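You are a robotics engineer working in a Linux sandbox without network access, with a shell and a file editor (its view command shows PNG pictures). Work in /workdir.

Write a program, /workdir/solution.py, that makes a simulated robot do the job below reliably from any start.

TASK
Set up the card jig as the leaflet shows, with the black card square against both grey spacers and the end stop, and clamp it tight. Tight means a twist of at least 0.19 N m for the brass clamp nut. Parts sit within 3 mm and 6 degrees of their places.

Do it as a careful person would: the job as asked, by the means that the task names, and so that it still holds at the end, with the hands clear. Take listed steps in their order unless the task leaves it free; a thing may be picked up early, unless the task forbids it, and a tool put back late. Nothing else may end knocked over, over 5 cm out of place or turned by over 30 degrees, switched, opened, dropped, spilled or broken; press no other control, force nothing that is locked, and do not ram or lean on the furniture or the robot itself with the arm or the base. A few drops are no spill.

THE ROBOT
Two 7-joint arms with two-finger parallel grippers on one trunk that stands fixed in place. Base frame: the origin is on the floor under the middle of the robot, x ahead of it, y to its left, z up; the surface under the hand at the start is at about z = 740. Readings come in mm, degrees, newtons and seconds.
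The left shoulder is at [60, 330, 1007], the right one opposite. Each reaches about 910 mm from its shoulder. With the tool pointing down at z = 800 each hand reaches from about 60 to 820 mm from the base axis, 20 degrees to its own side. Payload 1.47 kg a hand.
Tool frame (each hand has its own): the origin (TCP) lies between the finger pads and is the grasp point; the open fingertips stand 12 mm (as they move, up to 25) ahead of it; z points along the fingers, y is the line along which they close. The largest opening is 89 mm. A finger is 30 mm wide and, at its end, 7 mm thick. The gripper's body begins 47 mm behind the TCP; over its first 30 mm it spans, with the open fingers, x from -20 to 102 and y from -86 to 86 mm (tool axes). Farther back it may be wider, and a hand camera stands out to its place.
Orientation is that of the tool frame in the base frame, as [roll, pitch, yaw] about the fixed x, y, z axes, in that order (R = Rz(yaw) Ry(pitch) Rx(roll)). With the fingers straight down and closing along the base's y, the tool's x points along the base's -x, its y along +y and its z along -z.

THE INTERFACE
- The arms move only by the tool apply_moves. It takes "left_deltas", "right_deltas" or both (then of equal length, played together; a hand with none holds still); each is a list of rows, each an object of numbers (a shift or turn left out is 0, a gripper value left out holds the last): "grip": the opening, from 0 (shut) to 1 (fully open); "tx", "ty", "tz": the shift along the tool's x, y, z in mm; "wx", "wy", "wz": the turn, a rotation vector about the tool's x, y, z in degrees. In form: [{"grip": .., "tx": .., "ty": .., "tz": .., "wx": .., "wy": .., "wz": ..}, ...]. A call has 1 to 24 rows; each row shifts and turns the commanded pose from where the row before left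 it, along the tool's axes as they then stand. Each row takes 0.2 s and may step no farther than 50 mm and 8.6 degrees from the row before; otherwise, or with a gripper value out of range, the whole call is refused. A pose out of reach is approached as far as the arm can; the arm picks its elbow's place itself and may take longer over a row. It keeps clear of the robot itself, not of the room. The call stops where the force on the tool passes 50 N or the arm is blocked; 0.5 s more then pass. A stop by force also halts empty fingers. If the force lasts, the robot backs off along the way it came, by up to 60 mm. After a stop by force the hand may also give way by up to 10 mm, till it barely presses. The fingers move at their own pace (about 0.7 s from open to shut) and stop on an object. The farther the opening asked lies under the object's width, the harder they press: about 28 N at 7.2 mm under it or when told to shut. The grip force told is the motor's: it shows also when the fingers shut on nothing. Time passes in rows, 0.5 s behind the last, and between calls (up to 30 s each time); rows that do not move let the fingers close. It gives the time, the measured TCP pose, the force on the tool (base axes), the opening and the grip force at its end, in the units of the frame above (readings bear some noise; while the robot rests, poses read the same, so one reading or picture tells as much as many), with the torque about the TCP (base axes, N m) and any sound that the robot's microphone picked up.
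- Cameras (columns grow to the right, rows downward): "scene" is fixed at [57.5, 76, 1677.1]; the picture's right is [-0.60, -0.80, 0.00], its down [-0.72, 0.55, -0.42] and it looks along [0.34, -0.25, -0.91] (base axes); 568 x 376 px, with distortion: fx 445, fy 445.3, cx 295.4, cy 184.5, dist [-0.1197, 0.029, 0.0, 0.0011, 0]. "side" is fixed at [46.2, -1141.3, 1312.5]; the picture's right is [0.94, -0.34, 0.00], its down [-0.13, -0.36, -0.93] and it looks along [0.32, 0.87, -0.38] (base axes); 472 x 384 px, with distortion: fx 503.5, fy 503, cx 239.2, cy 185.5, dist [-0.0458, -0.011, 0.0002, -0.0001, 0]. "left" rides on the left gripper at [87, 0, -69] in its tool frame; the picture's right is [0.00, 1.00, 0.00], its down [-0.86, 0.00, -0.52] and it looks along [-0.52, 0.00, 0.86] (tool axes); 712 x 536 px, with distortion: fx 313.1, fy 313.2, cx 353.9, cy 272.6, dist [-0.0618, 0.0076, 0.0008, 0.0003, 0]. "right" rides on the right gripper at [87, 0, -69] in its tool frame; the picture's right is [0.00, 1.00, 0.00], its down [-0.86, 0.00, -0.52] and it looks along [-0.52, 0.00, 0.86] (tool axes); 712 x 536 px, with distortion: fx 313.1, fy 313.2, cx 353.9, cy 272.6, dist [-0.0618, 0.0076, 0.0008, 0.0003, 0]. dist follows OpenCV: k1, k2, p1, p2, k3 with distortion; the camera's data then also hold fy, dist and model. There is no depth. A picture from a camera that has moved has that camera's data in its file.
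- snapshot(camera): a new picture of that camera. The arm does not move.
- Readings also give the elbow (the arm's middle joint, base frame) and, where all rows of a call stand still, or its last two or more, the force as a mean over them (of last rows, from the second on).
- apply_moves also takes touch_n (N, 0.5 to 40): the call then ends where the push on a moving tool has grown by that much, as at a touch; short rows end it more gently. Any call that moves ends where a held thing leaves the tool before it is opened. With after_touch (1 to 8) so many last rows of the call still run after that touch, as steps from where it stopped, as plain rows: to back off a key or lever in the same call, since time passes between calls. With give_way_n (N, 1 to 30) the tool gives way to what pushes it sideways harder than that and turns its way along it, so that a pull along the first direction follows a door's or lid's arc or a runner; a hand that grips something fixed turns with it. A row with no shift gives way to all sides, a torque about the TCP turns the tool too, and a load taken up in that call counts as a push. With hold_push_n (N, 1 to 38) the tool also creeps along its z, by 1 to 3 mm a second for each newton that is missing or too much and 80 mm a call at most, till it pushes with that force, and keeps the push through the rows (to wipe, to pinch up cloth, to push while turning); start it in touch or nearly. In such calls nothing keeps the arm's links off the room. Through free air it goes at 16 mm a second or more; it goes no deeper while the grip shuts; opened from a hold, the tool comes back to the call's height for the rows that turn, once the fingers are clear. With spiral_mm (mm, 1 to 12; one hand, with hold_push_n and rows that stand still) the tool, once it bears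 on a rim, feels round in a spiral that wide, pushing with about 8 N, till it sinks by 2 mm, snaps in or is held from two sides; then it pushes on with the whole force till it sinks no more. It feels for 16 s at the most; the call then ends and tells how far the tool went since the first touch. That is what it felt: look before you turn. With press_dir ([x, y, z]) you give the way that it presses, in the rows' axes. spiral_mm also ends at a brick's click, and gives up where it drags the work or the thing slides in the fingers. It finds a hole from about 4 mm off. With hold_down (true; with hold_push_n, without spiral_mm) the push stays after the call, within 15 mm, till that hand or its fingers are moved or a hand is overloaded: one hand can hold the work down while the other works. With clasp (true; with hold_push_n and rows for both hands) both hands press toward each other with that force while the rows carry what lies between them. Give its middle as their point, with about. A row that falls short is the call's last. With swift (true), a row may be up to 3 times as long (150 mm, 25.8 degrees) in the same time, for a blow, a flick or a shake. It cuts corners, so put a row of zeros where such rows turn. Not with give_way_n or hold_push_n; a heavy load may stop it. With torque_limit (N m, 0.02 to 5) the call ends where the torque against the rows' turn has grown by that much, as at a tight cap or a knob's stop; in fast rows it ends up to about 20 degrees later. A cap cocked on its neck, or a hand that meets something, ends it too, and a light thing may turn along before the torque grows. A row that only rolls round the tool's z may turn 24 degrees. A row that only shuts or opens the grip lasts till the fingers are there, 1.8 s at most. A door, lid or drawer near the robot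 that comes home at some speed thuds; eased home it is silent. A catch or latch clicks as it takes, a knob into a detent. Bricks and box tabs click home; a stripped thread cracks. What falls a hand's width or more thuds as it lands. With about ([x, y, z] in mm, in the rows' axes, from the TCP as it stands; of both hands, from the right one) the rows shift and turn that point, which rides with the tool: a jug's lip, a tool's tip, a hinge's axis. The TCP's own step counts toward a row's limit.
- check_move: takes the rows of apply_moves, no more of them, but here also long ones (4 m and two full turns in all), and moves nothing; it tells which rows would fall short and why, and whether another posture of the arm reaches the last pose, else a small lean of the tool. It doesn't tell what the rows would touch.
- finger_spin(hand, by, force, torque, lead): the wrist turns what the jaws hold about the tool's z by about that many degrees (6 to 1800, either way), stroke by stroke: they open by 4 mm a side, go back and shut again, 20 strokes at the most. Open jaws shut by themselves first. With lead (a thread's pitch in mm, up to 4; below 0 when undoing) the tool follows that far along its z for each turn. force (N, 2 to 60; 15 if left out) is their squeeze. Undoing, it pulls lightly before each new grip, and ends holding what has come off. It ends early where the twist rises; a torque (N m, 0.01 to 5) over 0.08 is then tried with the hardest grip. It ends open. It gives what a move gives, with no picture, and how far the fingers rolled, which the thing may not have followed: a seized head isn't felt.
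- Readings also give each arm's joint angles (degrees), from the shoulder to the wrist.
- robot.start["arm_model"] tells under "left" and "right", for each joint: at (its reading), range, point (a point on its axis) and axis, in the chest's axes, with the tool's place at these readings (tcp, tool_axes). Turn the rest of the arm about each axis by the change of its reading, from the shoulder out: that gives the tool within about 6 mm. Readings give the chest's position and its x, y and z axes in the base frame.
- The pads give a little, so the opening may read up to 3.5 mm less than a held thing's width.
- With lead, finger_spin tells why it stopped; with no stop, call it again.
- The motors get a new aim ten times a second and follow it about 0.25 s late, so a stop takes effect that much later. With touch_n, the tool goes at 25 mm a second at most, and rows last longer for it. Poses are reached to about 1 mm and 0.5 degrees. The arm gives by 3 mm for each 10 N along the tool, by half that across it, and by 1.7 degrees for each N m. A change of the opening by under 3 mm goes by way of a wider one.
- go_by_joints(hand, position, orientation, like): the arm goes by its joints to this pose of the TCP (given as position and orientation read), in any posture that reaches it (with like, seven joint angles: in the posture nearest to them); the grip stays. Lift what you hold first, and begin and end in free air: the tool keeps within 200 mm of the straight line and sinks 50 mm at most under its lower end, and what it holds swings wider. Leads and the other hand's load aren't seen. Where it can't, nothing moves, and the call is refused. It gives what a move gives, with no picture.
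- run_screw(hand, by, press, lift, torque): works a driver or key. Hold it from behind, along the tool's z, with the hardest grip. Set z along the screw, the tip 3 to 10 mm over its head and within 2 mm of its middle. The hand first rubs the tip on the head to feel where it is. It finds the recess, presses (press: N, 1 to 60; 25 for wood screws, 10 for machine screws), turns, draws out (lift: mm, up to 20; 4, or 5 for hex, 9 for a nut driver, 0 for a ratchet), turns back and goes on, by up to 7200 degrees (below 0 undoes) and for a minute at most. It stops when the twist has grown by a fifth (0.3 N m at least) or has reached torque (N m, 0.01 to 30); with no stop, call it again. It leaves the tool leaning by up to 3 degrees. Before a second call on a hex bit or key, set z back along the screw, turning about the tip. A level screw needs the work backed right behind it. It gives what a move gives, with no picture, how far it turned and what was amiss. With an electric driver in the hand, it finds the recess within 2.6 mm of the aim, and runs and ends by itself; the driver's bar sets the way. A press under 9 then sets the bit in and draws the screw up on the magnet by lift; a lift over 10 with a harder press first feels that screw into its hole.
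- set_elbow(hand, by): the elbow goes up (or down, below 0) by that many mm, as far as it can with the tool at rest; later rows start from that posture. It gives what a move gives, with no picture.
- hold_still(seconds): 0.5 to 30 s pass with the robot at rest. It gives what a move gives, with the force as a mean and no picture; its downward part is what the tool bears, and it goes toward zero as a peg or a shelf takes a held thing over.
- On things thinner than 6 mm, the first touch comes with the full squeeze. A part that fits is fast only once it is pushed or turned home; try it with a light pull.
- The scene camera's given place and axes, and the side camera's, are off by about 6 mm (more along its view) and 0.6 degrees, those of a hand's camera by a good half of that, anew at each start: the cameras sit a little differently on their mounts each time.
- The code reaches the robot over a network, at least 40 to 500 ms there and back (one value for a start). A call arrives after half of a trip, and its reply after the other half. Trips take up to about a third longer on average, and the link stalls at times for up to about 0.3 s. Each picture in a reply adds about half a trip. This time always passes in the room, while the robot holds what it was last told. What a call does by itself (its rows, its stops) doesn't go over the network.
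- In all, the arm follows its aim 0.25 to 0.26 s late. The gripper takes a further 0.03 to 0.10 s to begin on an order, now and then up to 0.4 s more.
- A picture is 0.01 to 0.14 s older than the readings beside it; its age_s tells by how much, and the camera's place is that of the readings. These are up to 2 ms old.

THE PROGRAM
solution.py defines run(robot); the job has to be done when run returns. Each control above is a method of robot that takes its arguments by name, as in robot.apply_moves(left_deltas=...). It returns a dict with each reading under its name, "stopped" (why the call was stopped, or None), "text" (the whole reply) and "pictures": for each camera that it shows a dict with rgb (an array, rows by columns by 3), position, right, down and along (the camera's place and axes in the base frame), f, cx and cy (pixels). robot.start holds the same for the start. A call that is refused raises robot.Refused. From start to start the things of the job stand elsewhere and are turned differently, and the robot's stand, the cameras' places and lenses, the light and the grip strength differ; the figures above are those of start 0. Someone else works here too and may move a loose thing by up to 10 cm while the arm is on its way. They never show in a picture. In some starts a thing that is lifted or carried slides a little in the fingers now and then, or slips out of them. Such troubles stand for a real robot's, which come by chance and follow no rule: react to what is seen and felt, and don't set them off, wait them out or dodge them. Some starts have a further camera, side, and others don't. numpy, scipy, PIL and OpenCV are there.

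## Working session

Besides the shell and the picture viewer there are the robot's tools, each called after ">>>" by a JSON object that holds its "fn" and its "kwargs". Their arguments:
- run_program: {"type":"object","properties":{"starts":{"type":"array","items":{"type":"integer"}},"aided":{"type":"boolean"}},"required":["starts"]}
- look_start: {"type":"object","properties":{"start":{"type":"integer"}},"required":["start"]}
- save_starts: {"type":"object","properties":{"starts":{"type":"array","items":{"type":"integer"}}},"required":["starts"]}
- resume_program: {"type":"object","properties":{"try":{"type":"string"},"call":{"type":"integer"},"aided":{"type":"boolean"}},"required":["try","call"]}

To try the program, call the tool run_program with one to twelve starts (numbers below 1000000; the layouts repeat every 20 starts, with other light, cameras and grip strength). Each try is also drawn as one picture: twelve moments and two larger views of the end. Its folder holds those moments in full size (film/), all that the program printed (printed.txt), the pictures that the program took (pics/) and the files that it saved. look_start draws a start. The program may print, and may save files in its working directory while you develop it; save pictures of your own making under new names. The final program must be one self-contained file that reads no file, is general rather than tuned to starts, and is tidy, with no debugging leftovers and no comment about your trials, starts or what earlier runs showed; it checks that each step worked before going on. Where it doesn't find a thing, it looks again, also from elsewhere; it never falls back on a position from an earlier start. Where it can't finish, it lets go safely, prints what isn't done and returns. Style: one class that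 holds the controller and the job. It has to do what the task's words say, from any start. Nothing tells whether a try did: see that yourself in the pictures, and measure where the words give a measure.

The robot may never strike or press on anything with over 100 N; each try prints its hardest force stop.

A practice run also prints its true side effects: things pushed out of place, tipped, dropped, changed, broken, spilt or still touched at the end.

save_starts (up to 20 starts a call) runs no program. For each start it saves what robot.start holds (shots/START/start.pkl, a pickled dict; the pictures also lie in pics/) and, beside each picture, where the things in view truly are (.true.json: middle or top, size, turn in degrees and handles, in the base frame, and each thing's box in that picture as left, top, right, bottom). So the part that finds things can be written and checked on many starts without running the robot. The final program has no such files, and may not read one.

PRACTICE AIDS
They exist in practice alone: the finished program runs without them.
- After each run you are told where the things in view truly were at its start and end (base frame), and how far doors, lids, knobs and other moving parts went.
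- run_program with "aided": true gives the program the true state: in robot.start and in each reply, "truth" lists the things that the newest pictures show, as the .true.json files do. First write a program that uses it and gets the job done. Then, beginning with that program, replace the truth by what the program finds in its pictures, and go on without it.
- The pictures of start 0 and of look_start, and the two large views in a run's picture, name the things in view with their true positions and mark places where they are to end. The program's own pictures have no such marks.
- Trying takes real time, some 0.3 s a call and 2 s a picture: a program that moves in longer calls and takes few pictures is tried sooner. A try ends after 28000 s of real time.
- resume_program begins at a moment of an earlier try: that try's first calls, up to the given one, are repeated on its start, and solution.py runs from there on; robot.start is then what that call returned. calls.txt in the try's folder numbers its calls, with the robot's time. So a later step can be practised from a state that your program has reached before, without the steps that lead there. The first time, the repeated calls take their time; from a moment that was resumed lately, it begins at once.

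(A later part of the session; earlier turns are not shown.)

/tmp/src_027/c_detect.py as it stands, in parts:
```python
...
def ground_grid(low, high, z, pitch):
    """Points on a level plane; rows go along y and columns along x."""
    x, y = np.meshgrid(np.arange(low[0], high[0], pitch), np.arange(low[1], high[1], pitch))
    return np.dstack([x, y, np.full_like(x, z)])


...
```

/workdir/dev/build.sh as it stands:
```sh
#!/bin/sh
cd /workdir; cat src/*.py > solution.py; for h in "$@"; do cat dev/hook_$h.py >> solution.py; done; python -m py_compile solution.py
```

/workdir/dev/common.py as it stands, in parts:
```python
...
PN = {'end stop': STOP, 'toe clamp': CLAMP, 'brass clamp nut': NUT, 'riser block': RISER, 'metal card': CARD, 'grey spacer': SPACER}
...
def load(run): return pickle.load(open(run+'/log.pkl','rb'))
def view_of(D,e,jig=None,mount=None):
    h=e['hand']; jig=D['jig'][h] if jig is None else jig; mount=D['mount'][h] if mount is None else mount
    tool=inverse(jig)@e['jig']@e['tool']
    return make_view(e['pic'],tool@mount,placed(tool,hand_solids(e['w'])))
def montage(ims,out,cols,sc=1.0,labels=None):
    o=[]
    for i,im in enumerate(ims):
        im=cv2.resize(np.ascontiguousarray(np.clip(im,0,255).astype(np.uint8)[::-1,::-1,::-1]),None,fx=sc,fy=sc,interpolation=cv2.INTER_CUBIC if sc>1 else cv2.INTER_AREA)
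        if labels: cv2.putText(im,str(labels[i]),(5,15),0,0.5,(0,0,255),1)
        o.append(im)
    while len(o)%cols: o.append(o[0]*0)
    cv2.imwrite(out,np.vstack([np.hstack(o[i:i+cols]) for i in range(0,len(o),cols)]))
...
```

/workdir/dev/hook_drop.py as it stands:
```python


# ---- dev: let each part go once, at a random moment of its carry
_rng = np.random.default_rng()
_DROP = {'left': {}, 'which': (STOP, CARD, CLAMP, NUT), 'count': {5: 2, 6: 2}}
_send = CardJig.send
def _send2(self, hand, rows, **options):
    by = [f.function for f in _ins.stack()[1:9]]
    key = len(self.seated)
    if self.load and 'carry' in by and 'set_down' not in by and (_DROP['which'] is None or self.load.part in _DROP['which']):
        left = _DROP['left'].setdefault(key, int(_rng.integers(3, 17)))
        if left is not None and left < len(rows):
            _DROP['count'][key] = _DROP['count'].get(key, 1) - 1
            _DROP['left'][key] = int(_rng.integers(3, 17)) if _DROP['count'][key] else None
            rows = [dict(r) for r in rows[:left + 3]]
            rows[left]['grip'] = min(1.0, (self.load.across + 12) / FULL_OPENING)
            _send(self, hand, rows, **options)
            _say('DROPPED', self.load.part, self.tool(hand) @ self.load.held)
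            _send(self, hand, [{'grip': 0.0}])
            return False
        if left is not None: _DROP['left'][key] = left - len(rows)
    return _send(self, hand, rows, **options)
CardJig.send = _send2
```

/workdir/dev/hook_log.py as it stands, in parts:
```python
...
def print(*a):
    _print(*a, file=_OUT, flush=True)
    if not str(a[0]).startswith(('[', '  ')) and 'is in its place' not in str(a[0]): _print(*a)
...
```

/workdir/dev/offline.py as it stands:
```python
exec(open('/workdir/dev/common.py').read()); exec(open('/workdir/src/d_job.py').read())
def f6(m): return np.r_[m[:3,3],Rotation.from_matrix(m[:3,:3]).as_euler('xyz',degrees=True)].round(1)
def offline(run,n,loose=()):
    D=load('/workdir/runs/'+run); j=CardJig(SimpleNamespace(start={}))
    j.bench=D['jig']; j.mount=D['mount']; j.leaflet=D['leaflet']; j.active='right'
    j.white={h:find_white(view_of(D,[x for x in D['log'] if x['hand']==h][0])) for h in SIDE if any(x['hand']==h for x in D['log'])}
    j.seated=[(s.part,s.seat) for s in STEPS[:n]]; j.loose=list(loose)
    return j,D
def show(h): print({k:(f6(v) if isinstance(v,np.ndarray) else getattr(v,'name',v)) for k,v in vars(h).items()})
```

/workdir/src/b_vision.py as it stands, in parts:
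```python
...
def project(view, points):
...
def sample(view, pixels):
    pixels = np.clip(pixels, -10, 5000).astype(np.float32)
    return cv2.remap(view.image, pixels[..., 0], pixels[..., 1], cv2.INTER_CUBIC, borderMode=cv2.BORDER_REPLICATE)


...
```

>>> {"fn": "run_program", "kwargs": {"starts": [152,153,154,155,156,157,158,159,162,169], "aided": true}}

```text
start 152: the program ran to its end; ended at 950 s after 319 calls; force stops 0; side effects: none; picture: runs/027_start152/film.png
truly, at the start (base frame, mm): riser block middle [486.0, 48.0, 754.0], turned -18.0 degrees; end stop middle [488.0, -227.0, 758.0], turned 135.0 degrees; grey spacer middle [710.0, 192.0, 748.0], turned -14.0 degrees; grey spacer middle [702.0, 142.0, 748.0], turned -10.0 degrees; metal card middle [613.0, 45.0, 760.0], turned -90.0 degrees; toe clamp middle [710.0, -269.0, 751.0], turned -125.0 degrees; brass clamp nut middle [701.0, -56.0, 747.0], turned -179.0 degrees; suction cup middle [497.0, 295.0, 759.0], turned -90.0 degrees; guide bush middle [497.0, 235.0, 758.0], turned -90.0 degrees; steel flange nut middle [497.0, 355.0, 755.0], turned -90.0 degrees; cup stem middle [605.0, 195.0, 770.0], turned -90.0 degrees; flange disc middle [515.0, 150.0, 752.0], turned -80.0 degrees; flange stand middle [587.0, 338.0, 787.0], turned -90.0 degrees; suction head board middle [565.0, 325.0, 755.0], turned -90.0 degrees; steel flange nut middle [497.0, 415.0, 755.0], turned -90.0 degrees; hose fitting middle [605.0, 135.0, 765.0], turned -90.0 degrees
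truly, at the end (base frame, mm): riser block middle [570.0, -94.0, 766.0], turned -90.0 degrees; end stop middle [623.0, -93.0, 770.0], turned 90.0 degrees; grey spacer middle [542.0, -51.0, 768.0], turned -108.0 degrees; grey spacer middle [598.0, -51.0, 768.0], turned 109.0 degrees; metal card middle [571.0, -92.0, 772.0], turned -90.0 degrees; toe clamp middle [570.0, -147.0, 770.0], turned -90.0 degrees; brass clamp nut middle [570.0, -143.0, 788.0], turned 176.0 degrees; suction cup middle [497.0, 295.0, 759.0], turned -90.0 degrees; steel flange nut middle [497.0, 355.0, 755.0], turned -90.0 degrees; guide bush middle [497.0, 235.0, 758.0], turned -90.0 degrees; steel flange nut middle [497.0, 415.0, 755.0], turned -90.0 degrees; flange stand middle [587.0, 338.0, 787.0], turned -90.0 degrees; suction head board middle [565.0, 325.0, 755.0], turned -90.0 degrees; flange disc middle [515.0, 150.0, 752.0], turned -80.0 degrees; suction arm middle [562.0, 503.0, 761.0], turned 0.0 degrees; cup stem middle [605.0, 195.0, 770.0], turned -90.0 degrees
The toe clamp slipped out of the fingers.
The card is square and clamped tight.
SUMMARY seated 7 plate [0. 0. 0. 0. 0. 0.]

start 153: the program ran to its end; ended at 700 s after 236 calls; force stops 0; side effects: none; picture: runs/027_start153/film.png
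truly, at the start (base frame, mm): riser block middle [359.0, 47.0, 754.0], turned -88.0 degrees; end stop middle [403.0, -218.0, 758.0], turned 16.0 degrees; grey spacer middle [561.0, 206.0, 748.0], turned 17.0 degrees; grey spacer middle [551.0, 104.0, 748.0], turned -154.0 degrees; metal card middle [463.0, 45.0, 760.0], turned -90.0 degrees; toe clamp middle [467.0, -233.0, 759.0], turned 101.0 degrees; brass clamp nut middle [557.0, -142.0, 747.0], turned 68.0 degrees; jig plate middle [422.0, -101.0, 771.0], turned -90.0 degrees; card jig board middle [415.0, -105.0, 751.0], turned -90.0 degrees; cup stem middle [455.0, 195.0, 770.0], turned -90.0 degrees; guide bush middle [347.0, 235.0, 758.0], turned -90.0 degrees; hose fitting middle [455.0, 135.0, 765.0], turned -90.0 degrees; card jig leaflet middle [685.0, -105.0, 864.0], turned -90.0 degrees; suction cup middle [347.0, 295.0, 759.0], turned -90.0 degrees; flange disc middle [365.0, 150.0, 752.0], turned -80.0 degrees; flange stand middle [437.0, 338.0, 787.0], turned -90.0 degrees
truly, at the end (base frame, mm): riser block middle [420.0, -93.0, 766.0], turned -90.0 degrees; end stop middle [472.0, -94.0, 770.0], turned 90.0 degrees; grey spacer middle [392.0, -50.0, 768.0], turned -59.0 degrees; grey spacer middle [448.0, -51.0, 768.0], turned -73.0 degrees; metal card middle [420.0, -92.0, 772.0], turned -90.0 degrees; toe clamp middle [419.0, -147.0, 770.0], turned -90.0 degrees; brass clamp nut middle [419.0, -143.0, 788.0], turned 93.0 degrees; suction cup middle [347.0, 295.0, 759.0], turned -90.0 degrees; steel flange nut middle [347.0, 355.0, 755.0], turned -90.0 degrees; guide bush middle [347.0, 235.0, 758.0], turned -90.0 degrees; flange stand middle [437.0, 338.0, 787.0], turned -90.0 degrees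; steel flange nut middle [347.0, 415.0, 755.0], turned -90.0 degrees; suction head board middle [415.0, 325.0, 755.0], turned -90.0 degrees; cup stem middle [455.0, 195.0, 770.0], turned -90.0 degrees; suction arm middle [412.0, 503.0, 761.0], turned 0.0 degrees; flange disc middle [365.0, 150.0, 752.0], turned -80.0 degrees
The card is square and clamped tight.
SUMMARY seated 7 plate [0. 0. 0. 0. 0. 0.]

start 154: the program ran to its end; ended at 856 s after 277 calls; force stops 0; side effects: none; picture: runs/027_start154/film.png
truly, at the start (base frame, mm): riser block middle [430.0, -50.0, 754.0], turned 59.0 degrees; end stop middle [460.0, -345.0, 758.0], turned -95.0 degrees; grey spacer middle [608.0, 125.0, 748.0], turned -32.0 degrees; grey spacer middle [606.0, 60.0, 748.0], turned -19.0 degrees; metal card middle [513.0, -55.0, 760.0], turned -90.0 degrees; toe clamp middle [574.0, -345.0, 749.0], turned -124.0 degrees; brass clamp nut middle [586.0, -257.0, 747.0], turned 12.0 degrees; cup stem middle [505.0, 95.0, 770.0], turned -90.0 degrees; guide bush middle [397.0, 135.0, 758.0], turned -90.0 degrees; jig plate middle [472.0, -201.0, 771.0], turned -90.0 degrees; suction cup middle [397.0, 195.0, 759.0], turned -90.0 degrees; card jig board middle [465.0, -205.0, 751.0], turned -90.0 degrees; hose fitting middle [505.0, 35.0, 765.0], turned -90.0 degrees; flange disc middle [415.0, 50.0, 752.0], turned -80.0 degrees; flange stand middle [487.0, 238.0, 787.0], turned -90.0 degrees; suction head board middle [465.0, 225.0, 755.0], turned -90.0 degrees
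truly, at the end (base frame, mm): riser block middle [470.0, -194.0, 766.0], turned 90.0 degrees; end stop middle [523.0, -193.0, 770.0], turned -90.0 degrees; grey spacer middle [442.0, -151.0, 768.0], turned -108.0 degrees; grey spacer middle [498.0, -151.0, 768.0], turned -36.0 degrees; metal card middle [471.0, -191.0, 772.0], turned -90.0 degrees; toe clamp middle [470.0, -246.0, 770.0], turned -90.0 degrees; brass clamp nut middle [470.0, -243.0, 788.0], turned 45.0 degrees; steel flange nut middle [397.0, 315.0, 755.0], turned -90.0 degrees; steel flange nut middle [397.0, 255.0, 755.0], turned -90.0 degrees; suction arm middle [462.0, 403.0, 761.0], turned 0.0 degrees; suction cup middle [397.0, 195.0, 759.0], turned -90.0 degrees; flange stand middle [487.0, 238.0, 787.0], turned -90.0 degrees; suction head board middle [465.0, 225.0, 755.0], turned -90.0 degrees; guide bush middle [397.0, 135.0, 758.0], turned -90.0 degrees; cup stem middle [505.0, 95.0, 770.0], turned -90.0 degrees; suction head leaflet middle [457.0, 636.0, 851.0], turned -90.0 degrees
The card is square and clamped tight.
SUMMARY seated 7 plate [0. 0. 0. 0. 0. 0.]

start 155: the program ran to its end; ended at 828 s after 277 calls; force stops 0; side effects: none; picture: runs/027_start155/film.png
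truly, at the start (base frame, mm): riser block middle [459.0, 47.0, 754.0], turned -88.0 degrees; end stop middle [518.0, -252.0, 758.0], turned 71.0 degrees; grey spacer middle [648.0, 227.0, 748.0], turned 9.0 degrees; grey spacer middle [653.0, 102.0, 748.0], turned 138.0 degrees; metal card middle [563.0, 45.0, 760.0], turned -90.0 degrees; toe clamp middle [645.0, -110.0, 745.0], turned -69.0 degrees; brass clamp nut middle [425.0, -146.0, 755.0], turned -1.0 degrees; jig plate middle [522.0, -101.0, 771.0], turned -90.0 degrees; card jig board middle [515.0, -105.0, 751.0], turned -90.0 degrees; guide bush middle [447.0, 235.0, 758.0], turned -90.0 degrees; suction cup middle [447.0, 295.0, 759.0], turned -90.0 degrees; flange disc middle [465.0, 150.0, 752.0], turned -80.0 degrees; cup stem middle [555.0, 195.0, 770.0], turned -90.0 degrees; hose fitting middle [555.0, 135.0, 765.0], turned -90.0 degrees; steel flange nut middle [447.0, 355.0, 755.0], turned -90.0 degrees; suction head board middle [515.0, 325.0, 755.0], turned -90.0 degrees
truly, at the end (base frame, mm): riser block middle [520.0, -93.0, 766.0], turned -90.0 degrees; end stop middle [573.0, -94.0, 770.0], turned 90.0 degrees; grey spacer middle [492.0, -51.0, 768.0], turned 36.0 degrees; grey spacer middle [548.0, -51.0, 768.0], turned -144.0 degrees; metal card middle [521.0, -92.0, 772.0], turned -90.0 degrees; toe clamp middle [520.0, -146.0, 770.0], turned -90.0 degrees; brass clamp nut middle [520.0, -143.0, 788.0], turned -98.0 degrees; suction cup middle [447.0, 295.0, 759.0], turned -90.0 degrees; steel flange nut middle [447.0, 355.0, 755.0], turned -90.0 degrees; guide bush middle [447.0, 235.0, 758.0], turned -90.0 degrees; steel flange nut middle [447.0, 415.0, 755.0], turned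 -90.0 degrees; flange stand middle [537.0, 338.0, 787.0], turned -90.0 degrees; suction head board middle [515.0, 325.0, 755.0], turned -90.0 degrees; flange disc middle [465.0, 150.0, 752.0], turned -80.0 degrees; suction arm middle [512.0, 503.0, 761.0], turned 0.0 degrees; cup stem middle [555.0, 195.0, 770.0], turned -90.0 degrees
The riser block slipped out of the fingers.
The grey spacer slipped out of the fingers.
The card is square and clamped tight.
SUMMARY seated 7 plate [-0.3 -0.5  0.   0.   0.   0. ]

start 156: the program ran to its end; ended at 745 s after 245 calls; force stops 0; side effects: none; picture: runs/027_start156/film.png
truly, at the start (base frame, mm): riser block middle [438.0, 40.0, 754.0], turned -88.0 degrees; end stop middle [460.0, -245.0, 758.0], turned -95.0 degrees; grey spacer middle [618.0, 200.0, 748.0], turned 168.0 degrees; grey spacer middle [604.0, 58.0, 748.0], turned -88.0 degrees; metal card middle [513.0, 45.0, 760.0], turned -90.0 degrees; toe clamp middle [574.0, -270.0, 749.0], turned 114.0 degrees; brass clamp nut middle [367.0, -160.0, 755.0], turned -127.0 degrees; card jig leaflet middle [742.0, -111.0, 864.0], turned -90.0 degrees; guide bush middle [397.0, 235.0, 758.0], turned -90.0 degrees; cup stem middle [505.0, 195.0, 770.0], turned -90.0 degrees; suction cup middle [397.0, 295.0, 759.0], turned -90.0 degrees; jig plate middle [472.0, -101.0, 771.0], turned -90.0 degrees; flange disc middle [415.0, 150.0, 752.0], turned -80.0 degrees; card jig board middle [465.0, -105.0, 751.0], turned -90.0 degrees; hose fitting middle [505.0, 135.0, 765.0], turned -90.0 degrees; steel flange nut middle [397.0, 355.0, 755.0], turned -90.0 degrees
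truly, at the end (base frame, mm): riser block middle [470.0, -94.0, 766.0], turned -90.0 degrees; end stop middle [523.0, -93.0, 770.0], turned -90.0 degrees; grey spacer middle [442.0, -50.0, 768.0], turned 94.0 degrees; grey spacer middle [498.0, -51.0, 768.0], turned -6.0 degrees; metal card middle [470.0, -92.0, 772.0], turned -90.0 degrees; toe clamp middle [470.0, -147.0, 770.0], turned -90.0 degrees; brass clamp nut middle [470.0, -143.0, 788.0], turned -105.0 degrees; suction cup middle [397.0, 295.0, 759.0], turned -90.0 degrees; steel flange nut middle [397.0, 355.0, 755.0], turned -90.0 degrees; guide bush middle [397.0, 235.0, 758.0], turned -90.0 degrees; steel flange nut middle [397.0, 415.0, 755.0], turned -90.0 degrees; flange stand middle [487.0, 338.0, 787.0], turned -90.0 degrees; suction head board middle [465.0, 325.0, 755.0], turned -90.0 degrees; cup stem middle [505.0, 195.0, 770.0], turned -90.0 degrees; suction arm middle [462.0, 503.0, 761.0], turned 0.0 degrees; flange disc middle [415.0, 150.0, 752.0], turned -80.0 degrees
The card is square and clamped tight.
SUMMARY seated 7 plate [0. 0. 0. 0. 0. 0.]

start 157: the program ran to its end; ended at 722 s after 268 calls; force stops 0; side effects: none; picture: runs/027_start157/film.png
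truly, at the start (base frame, mm): riser block middle [309.0, -53.0, 754.0], turned -88.0 degrees; end stop middle [302.0, -329.0, 758.0], turned 32.0 degrees; grey spacer middle [514.0, 183.0, 748.0], turned -51.0 degrees; grey spacer middle [496.0, 57.0, 748.0], turned -81.0 degrees; metal card middle [413.0, -55.0, 760.0], turned -90.0 degrees; toe clamp middle [483.0, -352.0, 749.0], turned -158.0 degrees; brass clamp nut middle [407.0, -345.0, 755.0], turned 75.0 degrees; cup stem middle [405.0, 95.0, 770.0], turned -90.0 degrees; hose fitting middle [405.0, 35.0, 765.0], turned -90.0 degrees; jig plate middle [372.0, -201.0, 771.0], turned -90.0 degrees; flange disc middle [315.0, 50.0, 752.0], turned -80.0 degrees; guide bush middle [297.0, 135.0, 758.0], turned -90.0 degrees; card jig board middle [365.0, -205.0, 751.0], turned -90.0 degrees; suction cup middle [297.0, 195.0, 759.0], turned -90.0 degrees; card jig leaflet middle [643.0, -202.0, 864.0], turned -87.0 degrees; flange stand middle [387.0, 238.0, 787.0], turned -90.0 degrees
truly, at the end (base frame, mm): riser block middle [370.0, -194.0, 766.0], turned -90.0 degrees; end stop middle [423.0, -193.0, 770.0], turned -90.0 degrees; grey spacer middle [342.0, -151.0, 768.0], turned -108.0 degrees; grey spacer middle [398.0, -151.0, 768.0], turned 0.0 degrees; metal card middle [371.0, -192.0, 772.0], turned -90.0 degrees; toe clamp middle [370.0, -247.0, 770.0], turned -90.0 degrees; brass clamp nut middle [370.0, -244.0, 788.0], turned -110.0 degrees; steel flange nut middle [297.0, 315.0, 755.0], turned -90.0 degrees; suction arm middle [362.0, 403.0, 761.0], turned 0.0 degrees; flange stand middle [387.0, 238.0, 787.0], turned -90.0 degrees; steel flange nut middle [297.0, 255.0, 755.0], turned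 -90.0 degrees; suction cup middle [297.0, 195.0, 759.0], turned -90.0 degrees; suction head board middle [365.0, 225.0, 755.0], turned -90.0 degrees; guide bush middle [297.0, 135.0, 758.0], turned -90.0 degrees; cup stem middle [405.0, 95.0, 770.0], turned -90.0 degrees; suction head leaflet middle [357.0, 636.0, 851.0], turned -90.0 degrees
The card is square and clamped tight.
SUMMARY seated 7 plate [0. 0. 0. 0. 0. 0.]

start 158: the program ran to its end; ended at 694 s after 241 calls; force stops 0; side effects: none; picture: runs/027_start158/film.png
truly, at the start (base frame, mm): riser block middle [451.0, 5.0, 754.0], turned 79.0 degrees; end stop middle [510.0, -295.0, 758.0], turned -95.0 degrees; grey spacer middle [649.0, 223.0, 748.0], turned 115.0 degrees; grey spacer middle [653.0, 19.0, 748.0], turned 159.0 degrees; metal card middle [563.0, -5.0, 760.0], turned -90.0 degrees; toe clamp middle [639.0, -167.0, 745.0], turned -97.0 degrees; brass clamp nut middle [600.0, -319.0, 755.0], turned 99.0 degrees; jig plate middle [522.0, -151.0, 771.0], turned -90.0 degrees; card jig board middle [515.0, -155.0, 751.0], turned -90.0 degrees; guide bush middle [447.0, 185.0, 758.0], turned -90.0 degrees; suction cup middle [447.0, 245.0, 759.0], turned -90.0 degrees; cup stem middle [555.0, 145.0, 770.0], turned -90.0 degrees; flange disc middle [465.0, 100.0, 752.0], turned -80.0 degrees; steel flange nut middle [447.0, 305.0, 755.0], turned -90.0 degrees; hose fitting middle [555.0, 85.0, 765.0], turned -90.0 degrees; flange stand middle [537.0, 288.0, 787.0], turned -90.0 degrees
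truly, at the end (base frame, mm): riser block middle [520.0, -143.0, 766.0], turned 90.0 degrees; end stop middle [573.0, -143.0, 770.0], turned -90.0 degrees; grey spacer middle [492.0, -101.0, 768.0], turned 36.0 degrees; grey spacer middle [548.0, -101.0, 768.0], turned -141.0 degrees; metal card middle [520.0, -142.0, 772.0], turned -90.0 degrees; toe clamp middle [520.0, -198.0, 770.0], turned -90.0 degrees; brass clamp nut middle [520.0, -194.0, 788.0], turned 134.0 degrees; steel flange nut middle [447.0, 305.0, 755.0], turned -90.0 degrees; steel flange nut middle [447.0, 365.0, 755.0], turned -90.0 degrees; suction cup middle [447.0, 245.0, 759.0], turned -90.0 degrees; guide bush middle [447.0, 185.0, 758.0], turned -90.0 degrees; flange stand middle [537.0, 288.0, 787.0], turned -90.0 degrees; suction arm middle [512.0, 453.0, 761.0], turned 0.0 degrees; suction head board middle [515.0, 275.0, 755.0], turned -90.0 degrees; flange disc middle [465.0, 100.0, 752.0], turned -80.0 degrees; cup stem middle [555.0, 145.0, 770.0], turned -90.0 degrees
The card is square and clamped tight.
SUMMARY seated 7 plate [0. 0. 0. 0. 0. 0.]

start 159: the program ran to its end; ended at 675 s after 244 calls; force stops 0; side effects: none; picture: runs/027_start159/film.png
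truly, at the start (base frame, mm): riser block middle [447.0, 12.0, 754.0], turned 90.0 degrees; end stop middle [527.0, -319.0, 758.0], turned 99.0 degrees; grey spacer middle [649.0, 235.0, 748.0], turned 105.0 degrees; grey spacer middle [653.0, 63.0, 748.0], turned 14.0 degrees; metal card middle [563.0, -5.0, 760.0], turned -90.0 degrees; toe clamp middle [627.0, -299.0, 749.0], turned -164.0 degrees; brass clamp nut middle [425.0, -101.0, 755.0], turned 30.0 degrees; suction cup middle [447.0, 245.0, 759.0], turned -90.0 degrees; guide bush middle [447.0, 185.0, 758.0], turned -90.0 degrees; cup stem middle [555.0, 145.0, 770.0], turned -90.0 degrees; flange stand middle [537.0, 288.0, 787.0], turned -90.0 degrees; steel flange nut middle [447.0, 305.0, 755.0], turned -90.0 degrees; suction head board middle [515.0, 275.0, 755.0], turned -90.0 degrees; flange disc middle [465.0, 100.0, 752.0], turned -80.0 degrees; hose fitting middle [555.0, 85.0, 765.0], turned -90.0 degrees; steel flange nut middle [447.0, 365.0, 755.0], turned -90.0 degrees
truly, at the end (base frame, mm): riser block middle [520.0, -143.0, 766.0], turned 90.0 degrees; end stop middle [573.0, -143.0, 770.0], turned 90.0 degrees; grey spacer middle [492.0, -101.0, 768.0], turned 19.0 degrees; grey spacer middle [548.0, -101.0, 768.0], turned 89.0 degrees; metal card middle [521.0, -142.0, 772.0], turned -90.0 degrees; toe clamp middle [520.0, -196.0, 770.0], turned -90.0 degrees; brass clamp nut middle [520.0, -193.0, 788.0], turned 56.0 degrees; steel flange nut middle [447.0, 305.0, 755.0], turned -90.0 degrees; steel flange nut middle [447.0, 365.0, 755.0], turned -90.0 degrees; suction cup middle [447.0, 245.0, 759.0], turned -90.0 degrees; guide bush middle [447.0, 185.0, 758.0], turned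 -90.0 degrees; flange stand middle [537.0, 288.0, 787.0], turned -90.0 degrees; suction arm middle [512.0, 453.0, 761.0], turned 0.0 degrees; suction head board middle [515.0, 275.0, 755.0], turned -90.0 degrees; flange disc middle [465.0, 100.0, 752.0], turned -80.0 degrees; cup stem middle [555.0, 145.0, 770.0], turned -90.0 degrees
The card is square and clamped tight.
SUMMARY seated 7 plate [0. 0. 0. 0. 0. 0.]

start 162: the program ran to its end; ended at 800 s after 273 calls; force stops 0; side effects: none; picture: runs/027_start162/film.png
truly, at the start (base frame, mm): riser block middle [480.0, 91.0, 752.0], turned 18.0 degrees; end stop middle [376.0, -200.0, 758.0], turned 107.0 degrees; grey spacer middle [499.0, 278.0, 748.0], turned 1.0 degrees; grey spacer middle [510.0, 188.0, 748.0], turned -137.0 degrees; metal card middle [414.0, 94.0, 762.0], turned -91.0 degrees; toe clamp middle [489.0, -186.0, 745.0], turned -83.0 degrees; brass clamp nut middle [281.0, -212.0, 755.0], turned -155.0 degrees; cup stem middle [405.0, 245.0, 770.0], turned -90.0 degrees; hose fitting middle [405.0, 185.0, 765.0], turned -90.0 degrees; flange stand middle [387.0, 388.0, 787.0], turned -90.0 degrees; guide bush middle [297.0, 285.0, 758.0], turned -90.0 degrees; suction head board middle [365.0, 375.0, 755.0], turned -90.0 degrees; suction cup middle [297.0, 345.0, 759.0], turned -90.0 degrees; flange disc middle [315.0, 200.0, 752.0], turned -80.0 degrees; steel flange nut middle [297.0, 405.0, 755.0], turned -90.0 degrees; metal card middle [619.0, 241.0, 742.0], turned -90.0 degrees
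truly, at the end (base frame, mm): riser block middle [370.0, -44.0, 766.0], turned -90.0 degrees; end stop middle [422.0, -44.0, 770.0], turned 89.0 degrees; grey spacer middle [342.0, 0.0, 768.0], turned 35.0 degrees; grey spacer middle [398.0, -1.0, 768.0], turned -56.0 degrees; metal card middle [370.0, -42.0, 772.0], turned -91.0 degrees; toe clamp middle [369.0, -96.0, 770.0], turned -90.0 degrees; brass clamp nut middle [369.0, -93.0, 788.0], turned -129.0 degrees; suction cup middle [297.0, 345.0, 759.0], turned -90.0 degrees; guide bush middle [297.0, 285.0, 758.0], turned -90.0 degrees; cup stem middle [405.0, 245.0, 770.0], turned -90.0 degrees; flange stand middle [387.0, 388.0, 787.0], turned -90.0 degrees; steel flange nut middle [297.0, 405.0, 755.0], turned -90.0 degrees; suction head board middle [365.0, 375.0, 755.0], turned -90.0 degrees; flange disc middle [315.0, 200.0, 752.0], turned -80.0 degrees; hose fitting middle [405.0, 185.0, 765.0], turned -90.0 degrees; steel flange nut middle [297.0, 465.0, 755.0], turned -90.0 degrees
The grey spacer slipped out of the fingers.
The card is square and clamped tight.
SUMMARY seated 7 plate [0. 0. 0. 0. 0. 0.]

start 169: the program ran to its end; ended at 849 s after 284 calls; force stops 0; side effects: none; picture: runs/027_start169/film.png
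truly, at the start (base frame, mm): riser block middle [340.0, 48.0, 754.0], turned 14.0 degrees; end stop middle [268.0, -268.0, 758.0], turned 85.0 degrees; grey spacer middle [513.0, 130.0, 748.0], turned 4.0 degrees; grey spacer middle [500.0, 80.0, 748.0], turned -22.0 degrees; metal card middle [413.0, 45.0, 760.0], turned -90.0 degrees; toe clamp middle [330.0, -245.0, 753.0], turned 51.0 degrees; brass clamp nut middle [268.0, -108.0, 755.0], turned -158.0 degrees; cup stem middle [405.0, 195.0, 770.0], turned -90.0 degrees; hose fitting middle [405.0, 135.0, 765.0], turned -90.0 degrees; jig plate middle [372.0, -101.0, 771.0], turned -90.0 degrees; card jig leaflet middle [635.0, -105.0, 864.0], turned -90.0 degrees; card jig board middle [365.0, -105.0, 751.0], turned -90.0 degrees; guide bush middle [297.0, 235.0, 758.0], turned -90.0 degrees; flange stand middle [387.0, 338.0, 787.0], turned -90.0 degrees; suction cup middle [297.0, 295.0, 759.0], turned -90.0 degrees; flange disc middle [315.0, 150.0, 752.0], turned -80.0 degrees
truly, at the end (base frame, mm): riser block middle [371.0, -93.0, 766.0], turned -91.0 degrees; end stop middle [423.0, -94.0, 770.0], turned 89.0 degrees; grey spacer middle [342.0, -51.0, 768.0], turned -73.0 degrees; grey spacer middle [398.0, -51.0, 768.0], turned 54.0 degrees; metal card middle [371.0, -92.0, 772.0], turned -91.0 degrees; toe clamp middle [369.0, -147.0, 770.0], turned -90.0 degrees; brass clamp nut middle [370.0, -143.0, 788.0], turned -125.0 degrees; suction cup middle [297.0, 295.0, 759.0], turned -90.0 degrees; flange stand middle [387.0, 338.0, 787.0], turned -90.0 degrees; steel flange nut middle [297.0, 355.0, 755.0], turned -90.0 degrees; guide bush middle [297.0, 235.0, 758.0], turned -90.0 degrees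; suction head board middle [365.0, 325.0, 755.0], turned -90.0 degrees; steel flange nut middle [297.0, 415.0, 755.0], turned -90.0 degrees; cup stem middle [405.0, 195.0, 770.0], turned -90.0 degrees; suction arm middle [362.0, 503.0, 761.0], turned 0.0 degrees; flange disc middle [315.0, 150.0, 752.0], turned -80.0 degrees
truly, parts that move: amber laser shield slides from 0 (shut) to 165 (open) mm: 165 at the start, 165 to 165 on the way, 165 at the end
The card is square and clamped tight.
SUMMARY seated 7 plate [0. 0. 0. 0. 0. 0.]
```

```bash
cd /workdir; for r in runs/027_*; do echo "== $r  $(grep -c '< inspect' $r/log.txt) insp"; grep -n -e '-> None' -e '!!' -e 'take -> False' -e 'push_on_pins -> False' -e 'lay_card -> False' -e '> rearrange' -e '> push_clear' -e 'gaps' -e slipped $r/log.txt | grep -v 'fit measure\|< tighten\|< rearrange\|< slide_card\|< give_up\|< push_clear' | sed 's/  */ /g' | cut -c1-150; done
```

```text
== runs/027_start152  12 insp
50:[254 c95] < take -> False held [ -3.5 -0. 22.7 -180. 0. -165. ] w 42.60
53:[266 c101] < inspect grey spacer [137.6 292. -11.9 -0. -0. -1.8] -> None
114:[482 c180] gaps (2.08, 2.62, 1.12)
123:[500 c190] gaps (-0.89, -0.97, 0.07)
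128:[514 c196] > rearrange toe clamp [ 136.2 -168.8 -9. 90. 0. -125.5]
129:[514 c196] < plan [ 136.2 -168.8 -9. 90. 0. -125.5] righting -> None
145:[580 c219] > rearrange toe clamp [ -51.4 140.3 -1. 90. -0. -179.6]
162:[658 c245] !! travel failed right [ -2.5 -45.8 69.6 180. -0.2 -90. ] at [ -45.3 -143.2 76.3 179.8 -11.9 151. ] (-28.80, 22.40, 39.00, 115.70, -7.8
163:[658 c245] < push_on_pins -> False [ -50.3 -140.3 48.8 -0.2 -11.7 151. ]
165:The toe clamp slipped out of the fingers.
206:[781 c303] gaps (-0.69, -0.95, 0.06)
219:[944 c317] gaps (-0.76, -0.94, 0.14)
== runs/027_start153  7 insp
102:[401 c162] gaps (2.33, 2.95, 1.82)
111:[417 c172] gaps (-0.76, -0.24, 0.29)
150:[535 c222] gaps (-0.76, -0.20, 0.25)
163:[695 c234] gaps (-0.69, -0.17, 0.26)
== runs/027_start154  9 insp
36:[202 c70] < take -> False held [ 3.5 0. 22.7 180. 0. 180. ] w 42.80
39:[217 c76] < inspect grey spacer [133.4 260.3 -12. -0. 0. 3.6] -> None
114:[534 c194] gaps (2.95, 2.64, 2.34)
123:[553 c204] gaps (-0.95, -0.89, 0.10)
163:[686 c260] gaps (-0.95, -0.93, 0.08)
176:[850 c275] gaps (-0.94, -0.95, 0.15)
== runs/027_start155  9 insp
15:[97 c30] !! travel failed right [ -2.3 7.5 45. 180. -0.2 -180. ] at [ -1.2 8.1 52. 180. -0.1 179.9] (6.60, 23.10, 21.70, 116.20, -12.20, 43.00, -14
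16:[97 c30] < push_on_pins -> False [-1.3 8.1 31. -0. -0.1 -0.1]
18:The riser block slipped out of the fingers.
69:[309 c113] !! travel failed left [ -31.9 53.1 52.7 -180. -0.1 105.2] at [ 52.4 202.8 60.4 179.8 0.2 -42.2] (30.30, 28.00, -7.30, 104.70, 4.80, 47.9
70:[309 c113] < push_on_pins -> False [ 49. 205.7 37.7 -0.1 -0.4 -177.4]
72:The grey spacer slipped out of the fingers.
131:[522 c193] gaps (2.64, 3.09, 1.66)
140:[540 c203] gaps (-0.83, -1.04, 0.61)
149:[556 c213] gaps (-0.89, -0.95, 0.26)
188:[657 c261] gaps (-0.84, -0.97, 0.19)
201:[822 c275] gaps (-0.72, -0.93, 0.20)
== runs/027_start156  7 insp
125:[380 c164] gaps (3.16, 3.50, 2.20)
134:[395 c174] gaps (-0.44, -0.26, 0.20)
175:[506 c230] gaps (-0.44, -0.14, 0.34)
190:[741 c243] gaps (-0.21, 0.05, 0.50)
== runs/027_start157  7 insp
116:[404 c179] gaps (3.51, 3.07, 1.36)
125:[418 c189] gaps (-0.69, -0.93, 0.15)
166:[542 c243] gaps (-0.72, -0.91, 0.09)
180:[718 c266] gaps (-0.57, -0.74, 0.39)
== runs/027_start158  7 insp
104:[407 c161] gaps (4.14, 3.64, 1.54)
113:[422 c171] gaps (-0.65, -0.86, 0.25)
152:[532 c226] gaps (-0.46, -0.78, 0.32)
165:[689 c239] gaps (-0.53, -0.82, 0.29)
== runs/027_start159  7 insp
100:[377 c164] gaps (3.75, 3.34, 1.30)
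109:[392 c174] gaps (0.06, -0.03, 0.43)
148:[513 c228] gaps (0.09, 0.11, 0.49)
161:[670 c242] gaps (-0.01, 0.00, 0.31)
== runs/027_start162  8 insp
55:[284 c104] !! travel failed left [-31.3 52.3 53. 180. 0.1 105.2] at [ 55.3 203.5 60. -179.9 -0.2 -44.1] (29.60, 2.80, -3.90, 141.10, 0.30, 35.90, -
56:[284 c104] < push_on_pins -> False [ 53.2 205.6 37. -0.2 0.3 120.7]
58:The grey spacer slipped out of the fingers.
119:[497 c190] gaps (3.24, 4.23, 1.64)
128:[515 c200] gaps (0.04, -0.76, 0.43)
169:[624 c256] gaps (0.14, -0.65, 0.45)
182:[795 c271] gaps (0.18, -0.54, 0.42)
== runs/027_start169  10 insp
34:[189 c67] < take -> False held [ 3.5 -0. 22.7 180. 0. 105. ] w 43.40
37:[203 c73] < inspect grey spacer [127.9 179.8 -12. 0. 0. 111.4] -> None
100:[452 c161] < take -> False held [ -0. -0.4 20.3 -179.8 0. -179.9] w 68.20
124:[519 c194] gaps (3.51, 5.21, 1.80)
133:[535 c204] gaps (-0.10, -0.93, 0.27)
175:[674 c267] gaps (-0.04, -0.82, 0.39)
188:[844 c281] gaps (-0.04, -0.79, 0.31)
```

View /workdir/runs/027_start155/film.png

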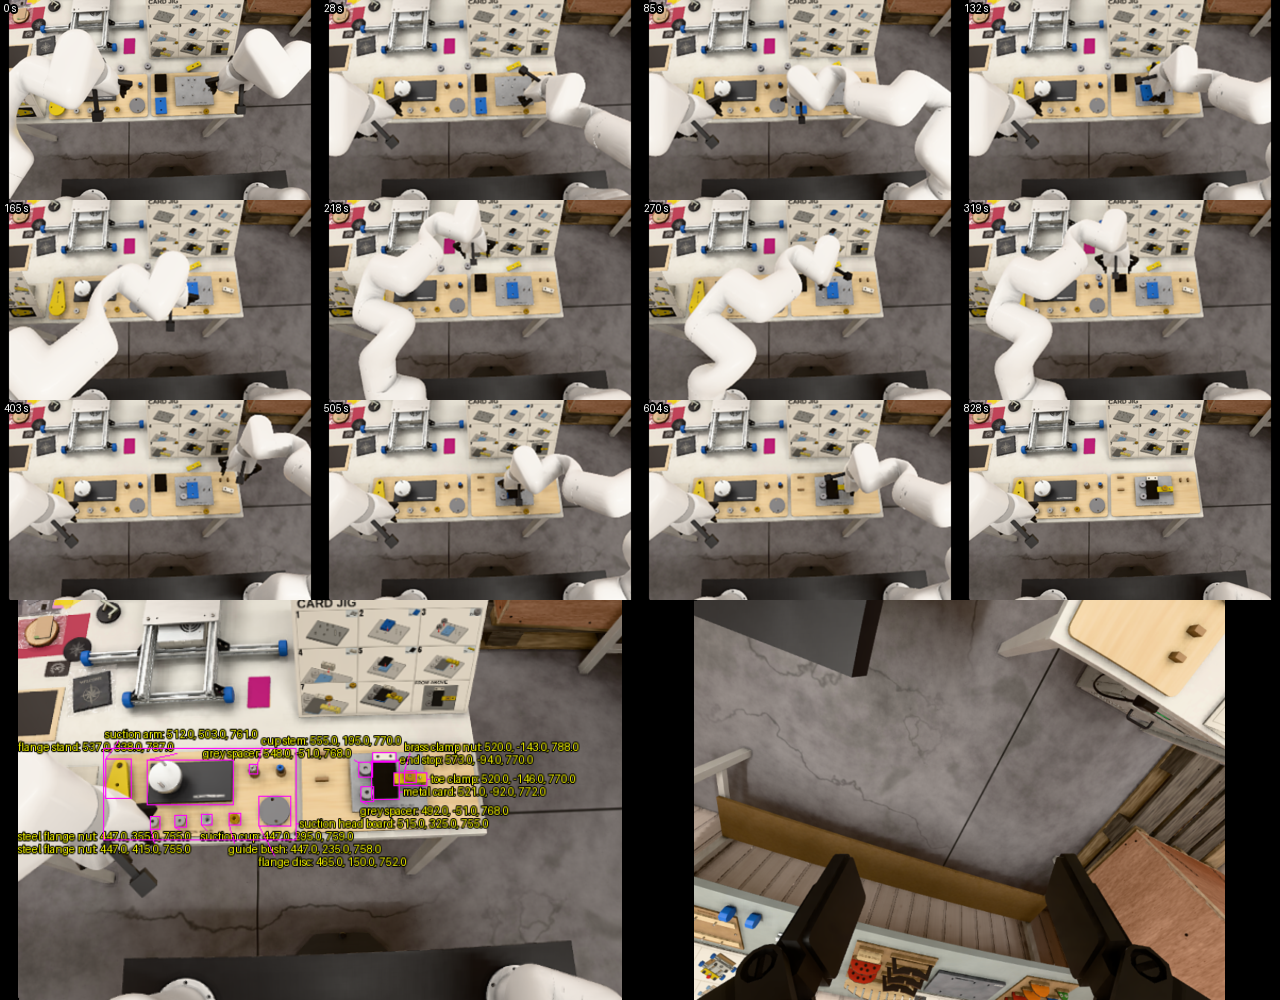

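```bash
cd /workdir; cat > dev/t59.py <<'E'
exec(open('/workdir/dev/offline.py').read())
ims=[];labs=[]
for run in sys.argv[1:]:
    D=load('/workdir/runs/'+run)
    i=[i for i,e in enumerate(D['log']) if e['by'][:2]==['look_at','measure_gaps']][-1]
    e=D['log'][i]; v=view_of(D,e)
    print(run,i,e['hand'],f6(v.camera),[(t['name'][:6],t['centre'],t['yaw']) for t in e['truth'] if t['name'] in PN])
    g=ground_grid((-55,15),(65,70),12.8,0.14)
    im=sample(v,project(v,g)); ims.append(im[:,::-1]); labs.append(run)
montage(ims,'/workdir/dev/o.png',2,0.9,labs)
E
python dev/t59.py 027_start159 027_start162 027_start169 027_start154 027_start156 027_start152
```

```text
027_start159 50 right [-27.2   0.8 155.1 160.5  -0.3  86.2] [('riser ', [520.0, -143.0, 766.0], 90.0), ('end st', [573.0, -143.0, 770.0], 90.0), ('grey s', [492.0, -101.0, 768.0], 19.0), ('grey s', [548.0, -101.0, 768.0], 89.0), ('metal ', [521.0, -142.0, 772.0], -90.0), ('toe cl', [520.0, -196.0, 770.0], -90.0), ('brass ', [520.0, -193.0, 788.0], 56.0)]
027_start162 55 right [-28.9  -7.7 160.2 160.8   0.5 106.8] [('riser ', [370.0, -44.0, 766.0], -90.0), ('end st', [422.0, -44.0, 770.0], 89.0), ('grey s', [342.0, 0.0, 768.0], 35.0), ('grey s', [398.0, -1.0, 768.0], -56.0), ('metal ', [370.0, -42.0, 772.0], -91.0), ('toe cl', [369.0, -96.0, 770.0], -90.0), ('brass ', [369.0, -93.0, 788.0], -129.0)]
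027_start169 58 right [-27.7  -6.1 157.4 160.8  -0.1 101.2] [('riser ', [371.0, -93.0, 766.0], -91.0), ('end st', [423.0, -94.0, 770.0], 89.0), ('grey s', [342.0, -51.0, 768.0], -73.0), ('grey s', [398.0, -51.0, 768.0], 54.0), ('metal ', [371.0, -92.0, 772.0], -91.0), ('toe cl', [369.0, -147.0, 770.0], -90.0), ('brass ', [370.0, -143.0, 788.0], -125.0)]
027_start154 56 right [-29.5   5.1 159.6 160.5   0.1  82.1] [('riser ', [470.0, -194.0, 766.0], 90.0), ('end st', [523.0, -193.0, 770.0], -90.0), ('grey s', [442.0, -151.0, 768.0], -108.0), ('grey s', [498.0, -151.0, 768.0], -36.0), ('metal ', [471.0, -191.0, 772.0], -90.0), ('toe cl', [470.0, -246.0, 770.0], -90.0), ('brass ', [470.0, -243.0, 788.0], 45.0)]
027_start156 49 right [-25.7  -2.8 163.6 160.8  -0.2  93.8] [('riser ', [470.0, -94.0, 766.0], -90.0), ('end st', [523.0, -93.0, 770.0], -90.0), ('grey s', [442.0, -50.0, 768.0], 94.0), ('grey s', [498.0, -51.0, 768.0], -6.0), ('metal ', [470.0, -92.0, 772.0], -90.0), ('toe cl', [470.0, -147.0, 770.0], -90.0), ('brass ', [470.0, -143.0, 788.0], -105.0)]
027_start152 66 right [-24.5  -0.6 157.1 161.3  -0.3  88.9] [('riser ', [570.0, -94.0, 766.0], -90.0), ('end st', [623.0, -93.0, 770.0], 90.0), ('grey s', [542.0, -51.0, 768.0], -108.0), ('grey s', [598.0, -51.0, 768.0], 109.0), ('metal ', [571.0, -92.0, 772.0], -90.0), ('toe cl', [570.0, -147.0, 770.0], -90.0), ('brass ', [570.0, -143.0, 788.0], 176.0)]
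```

View /workdir/dev/o.png

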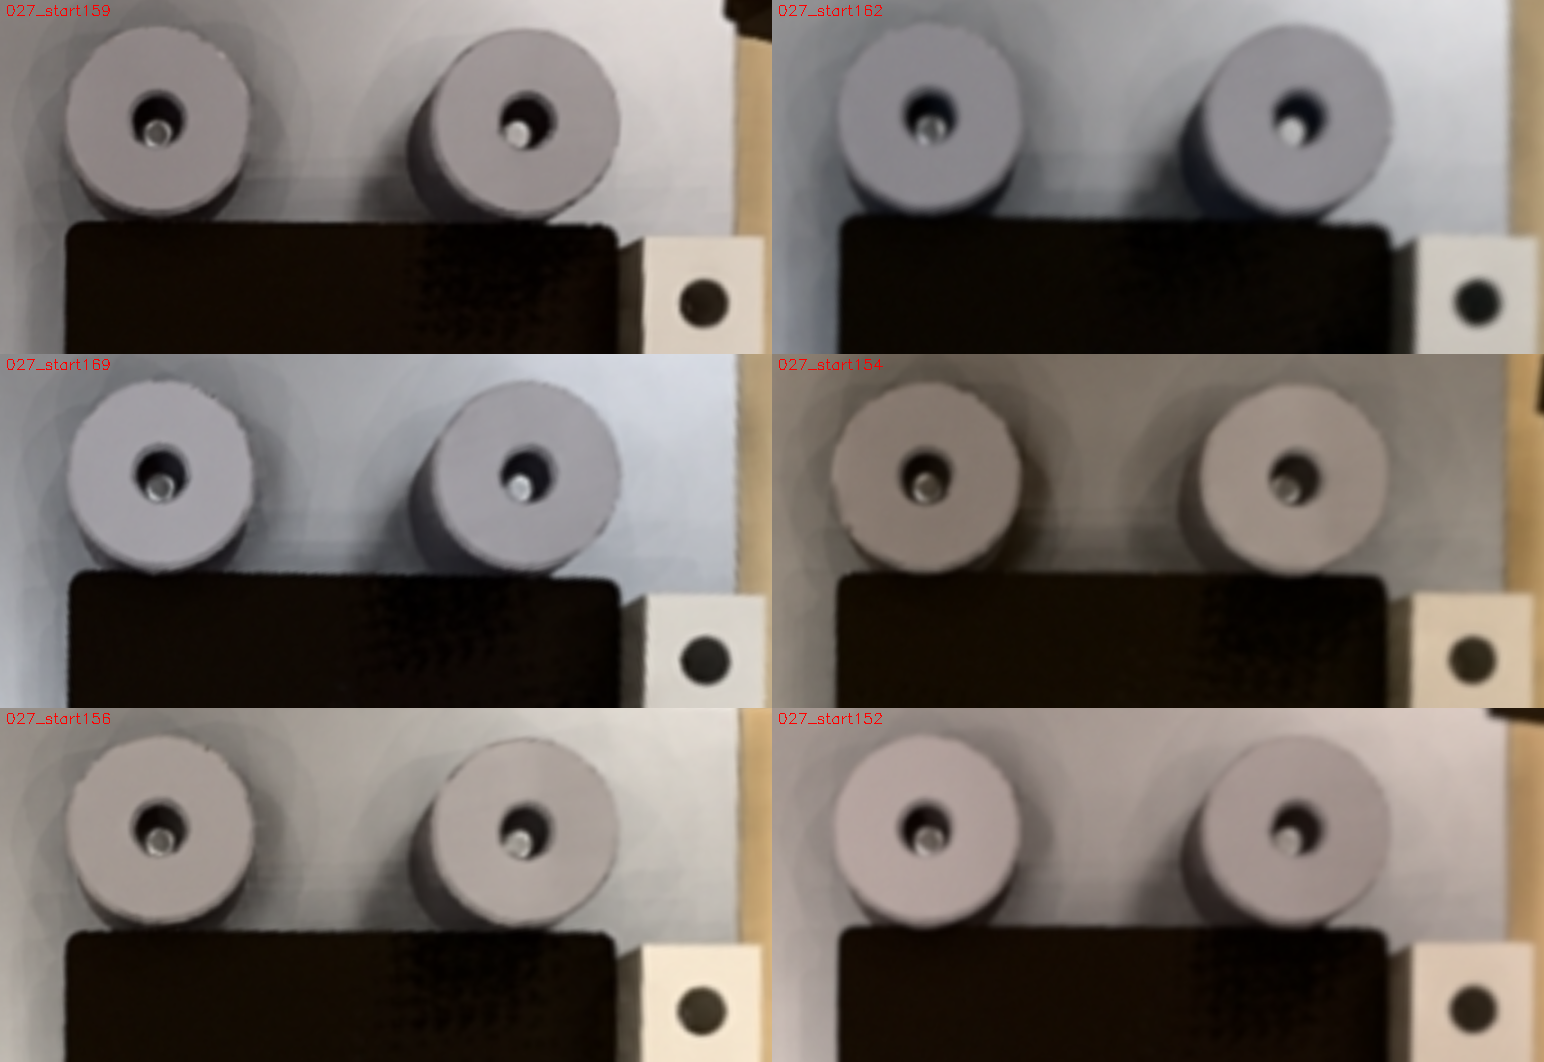

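```bash
cd /workdir; sed -i "s/'which': (STOP, CARD, CLAMP, NUT), 'count': {5: 2, 6: 2}/'which': None, 'count': {}/" dev/hook_drop.py; grep -n "^_DROP" dev/hook_drop.py; sh dev/build.sh log drop
```

```text
5:_DROP = {'left': {}, 'which': None, 'count': {}}
```

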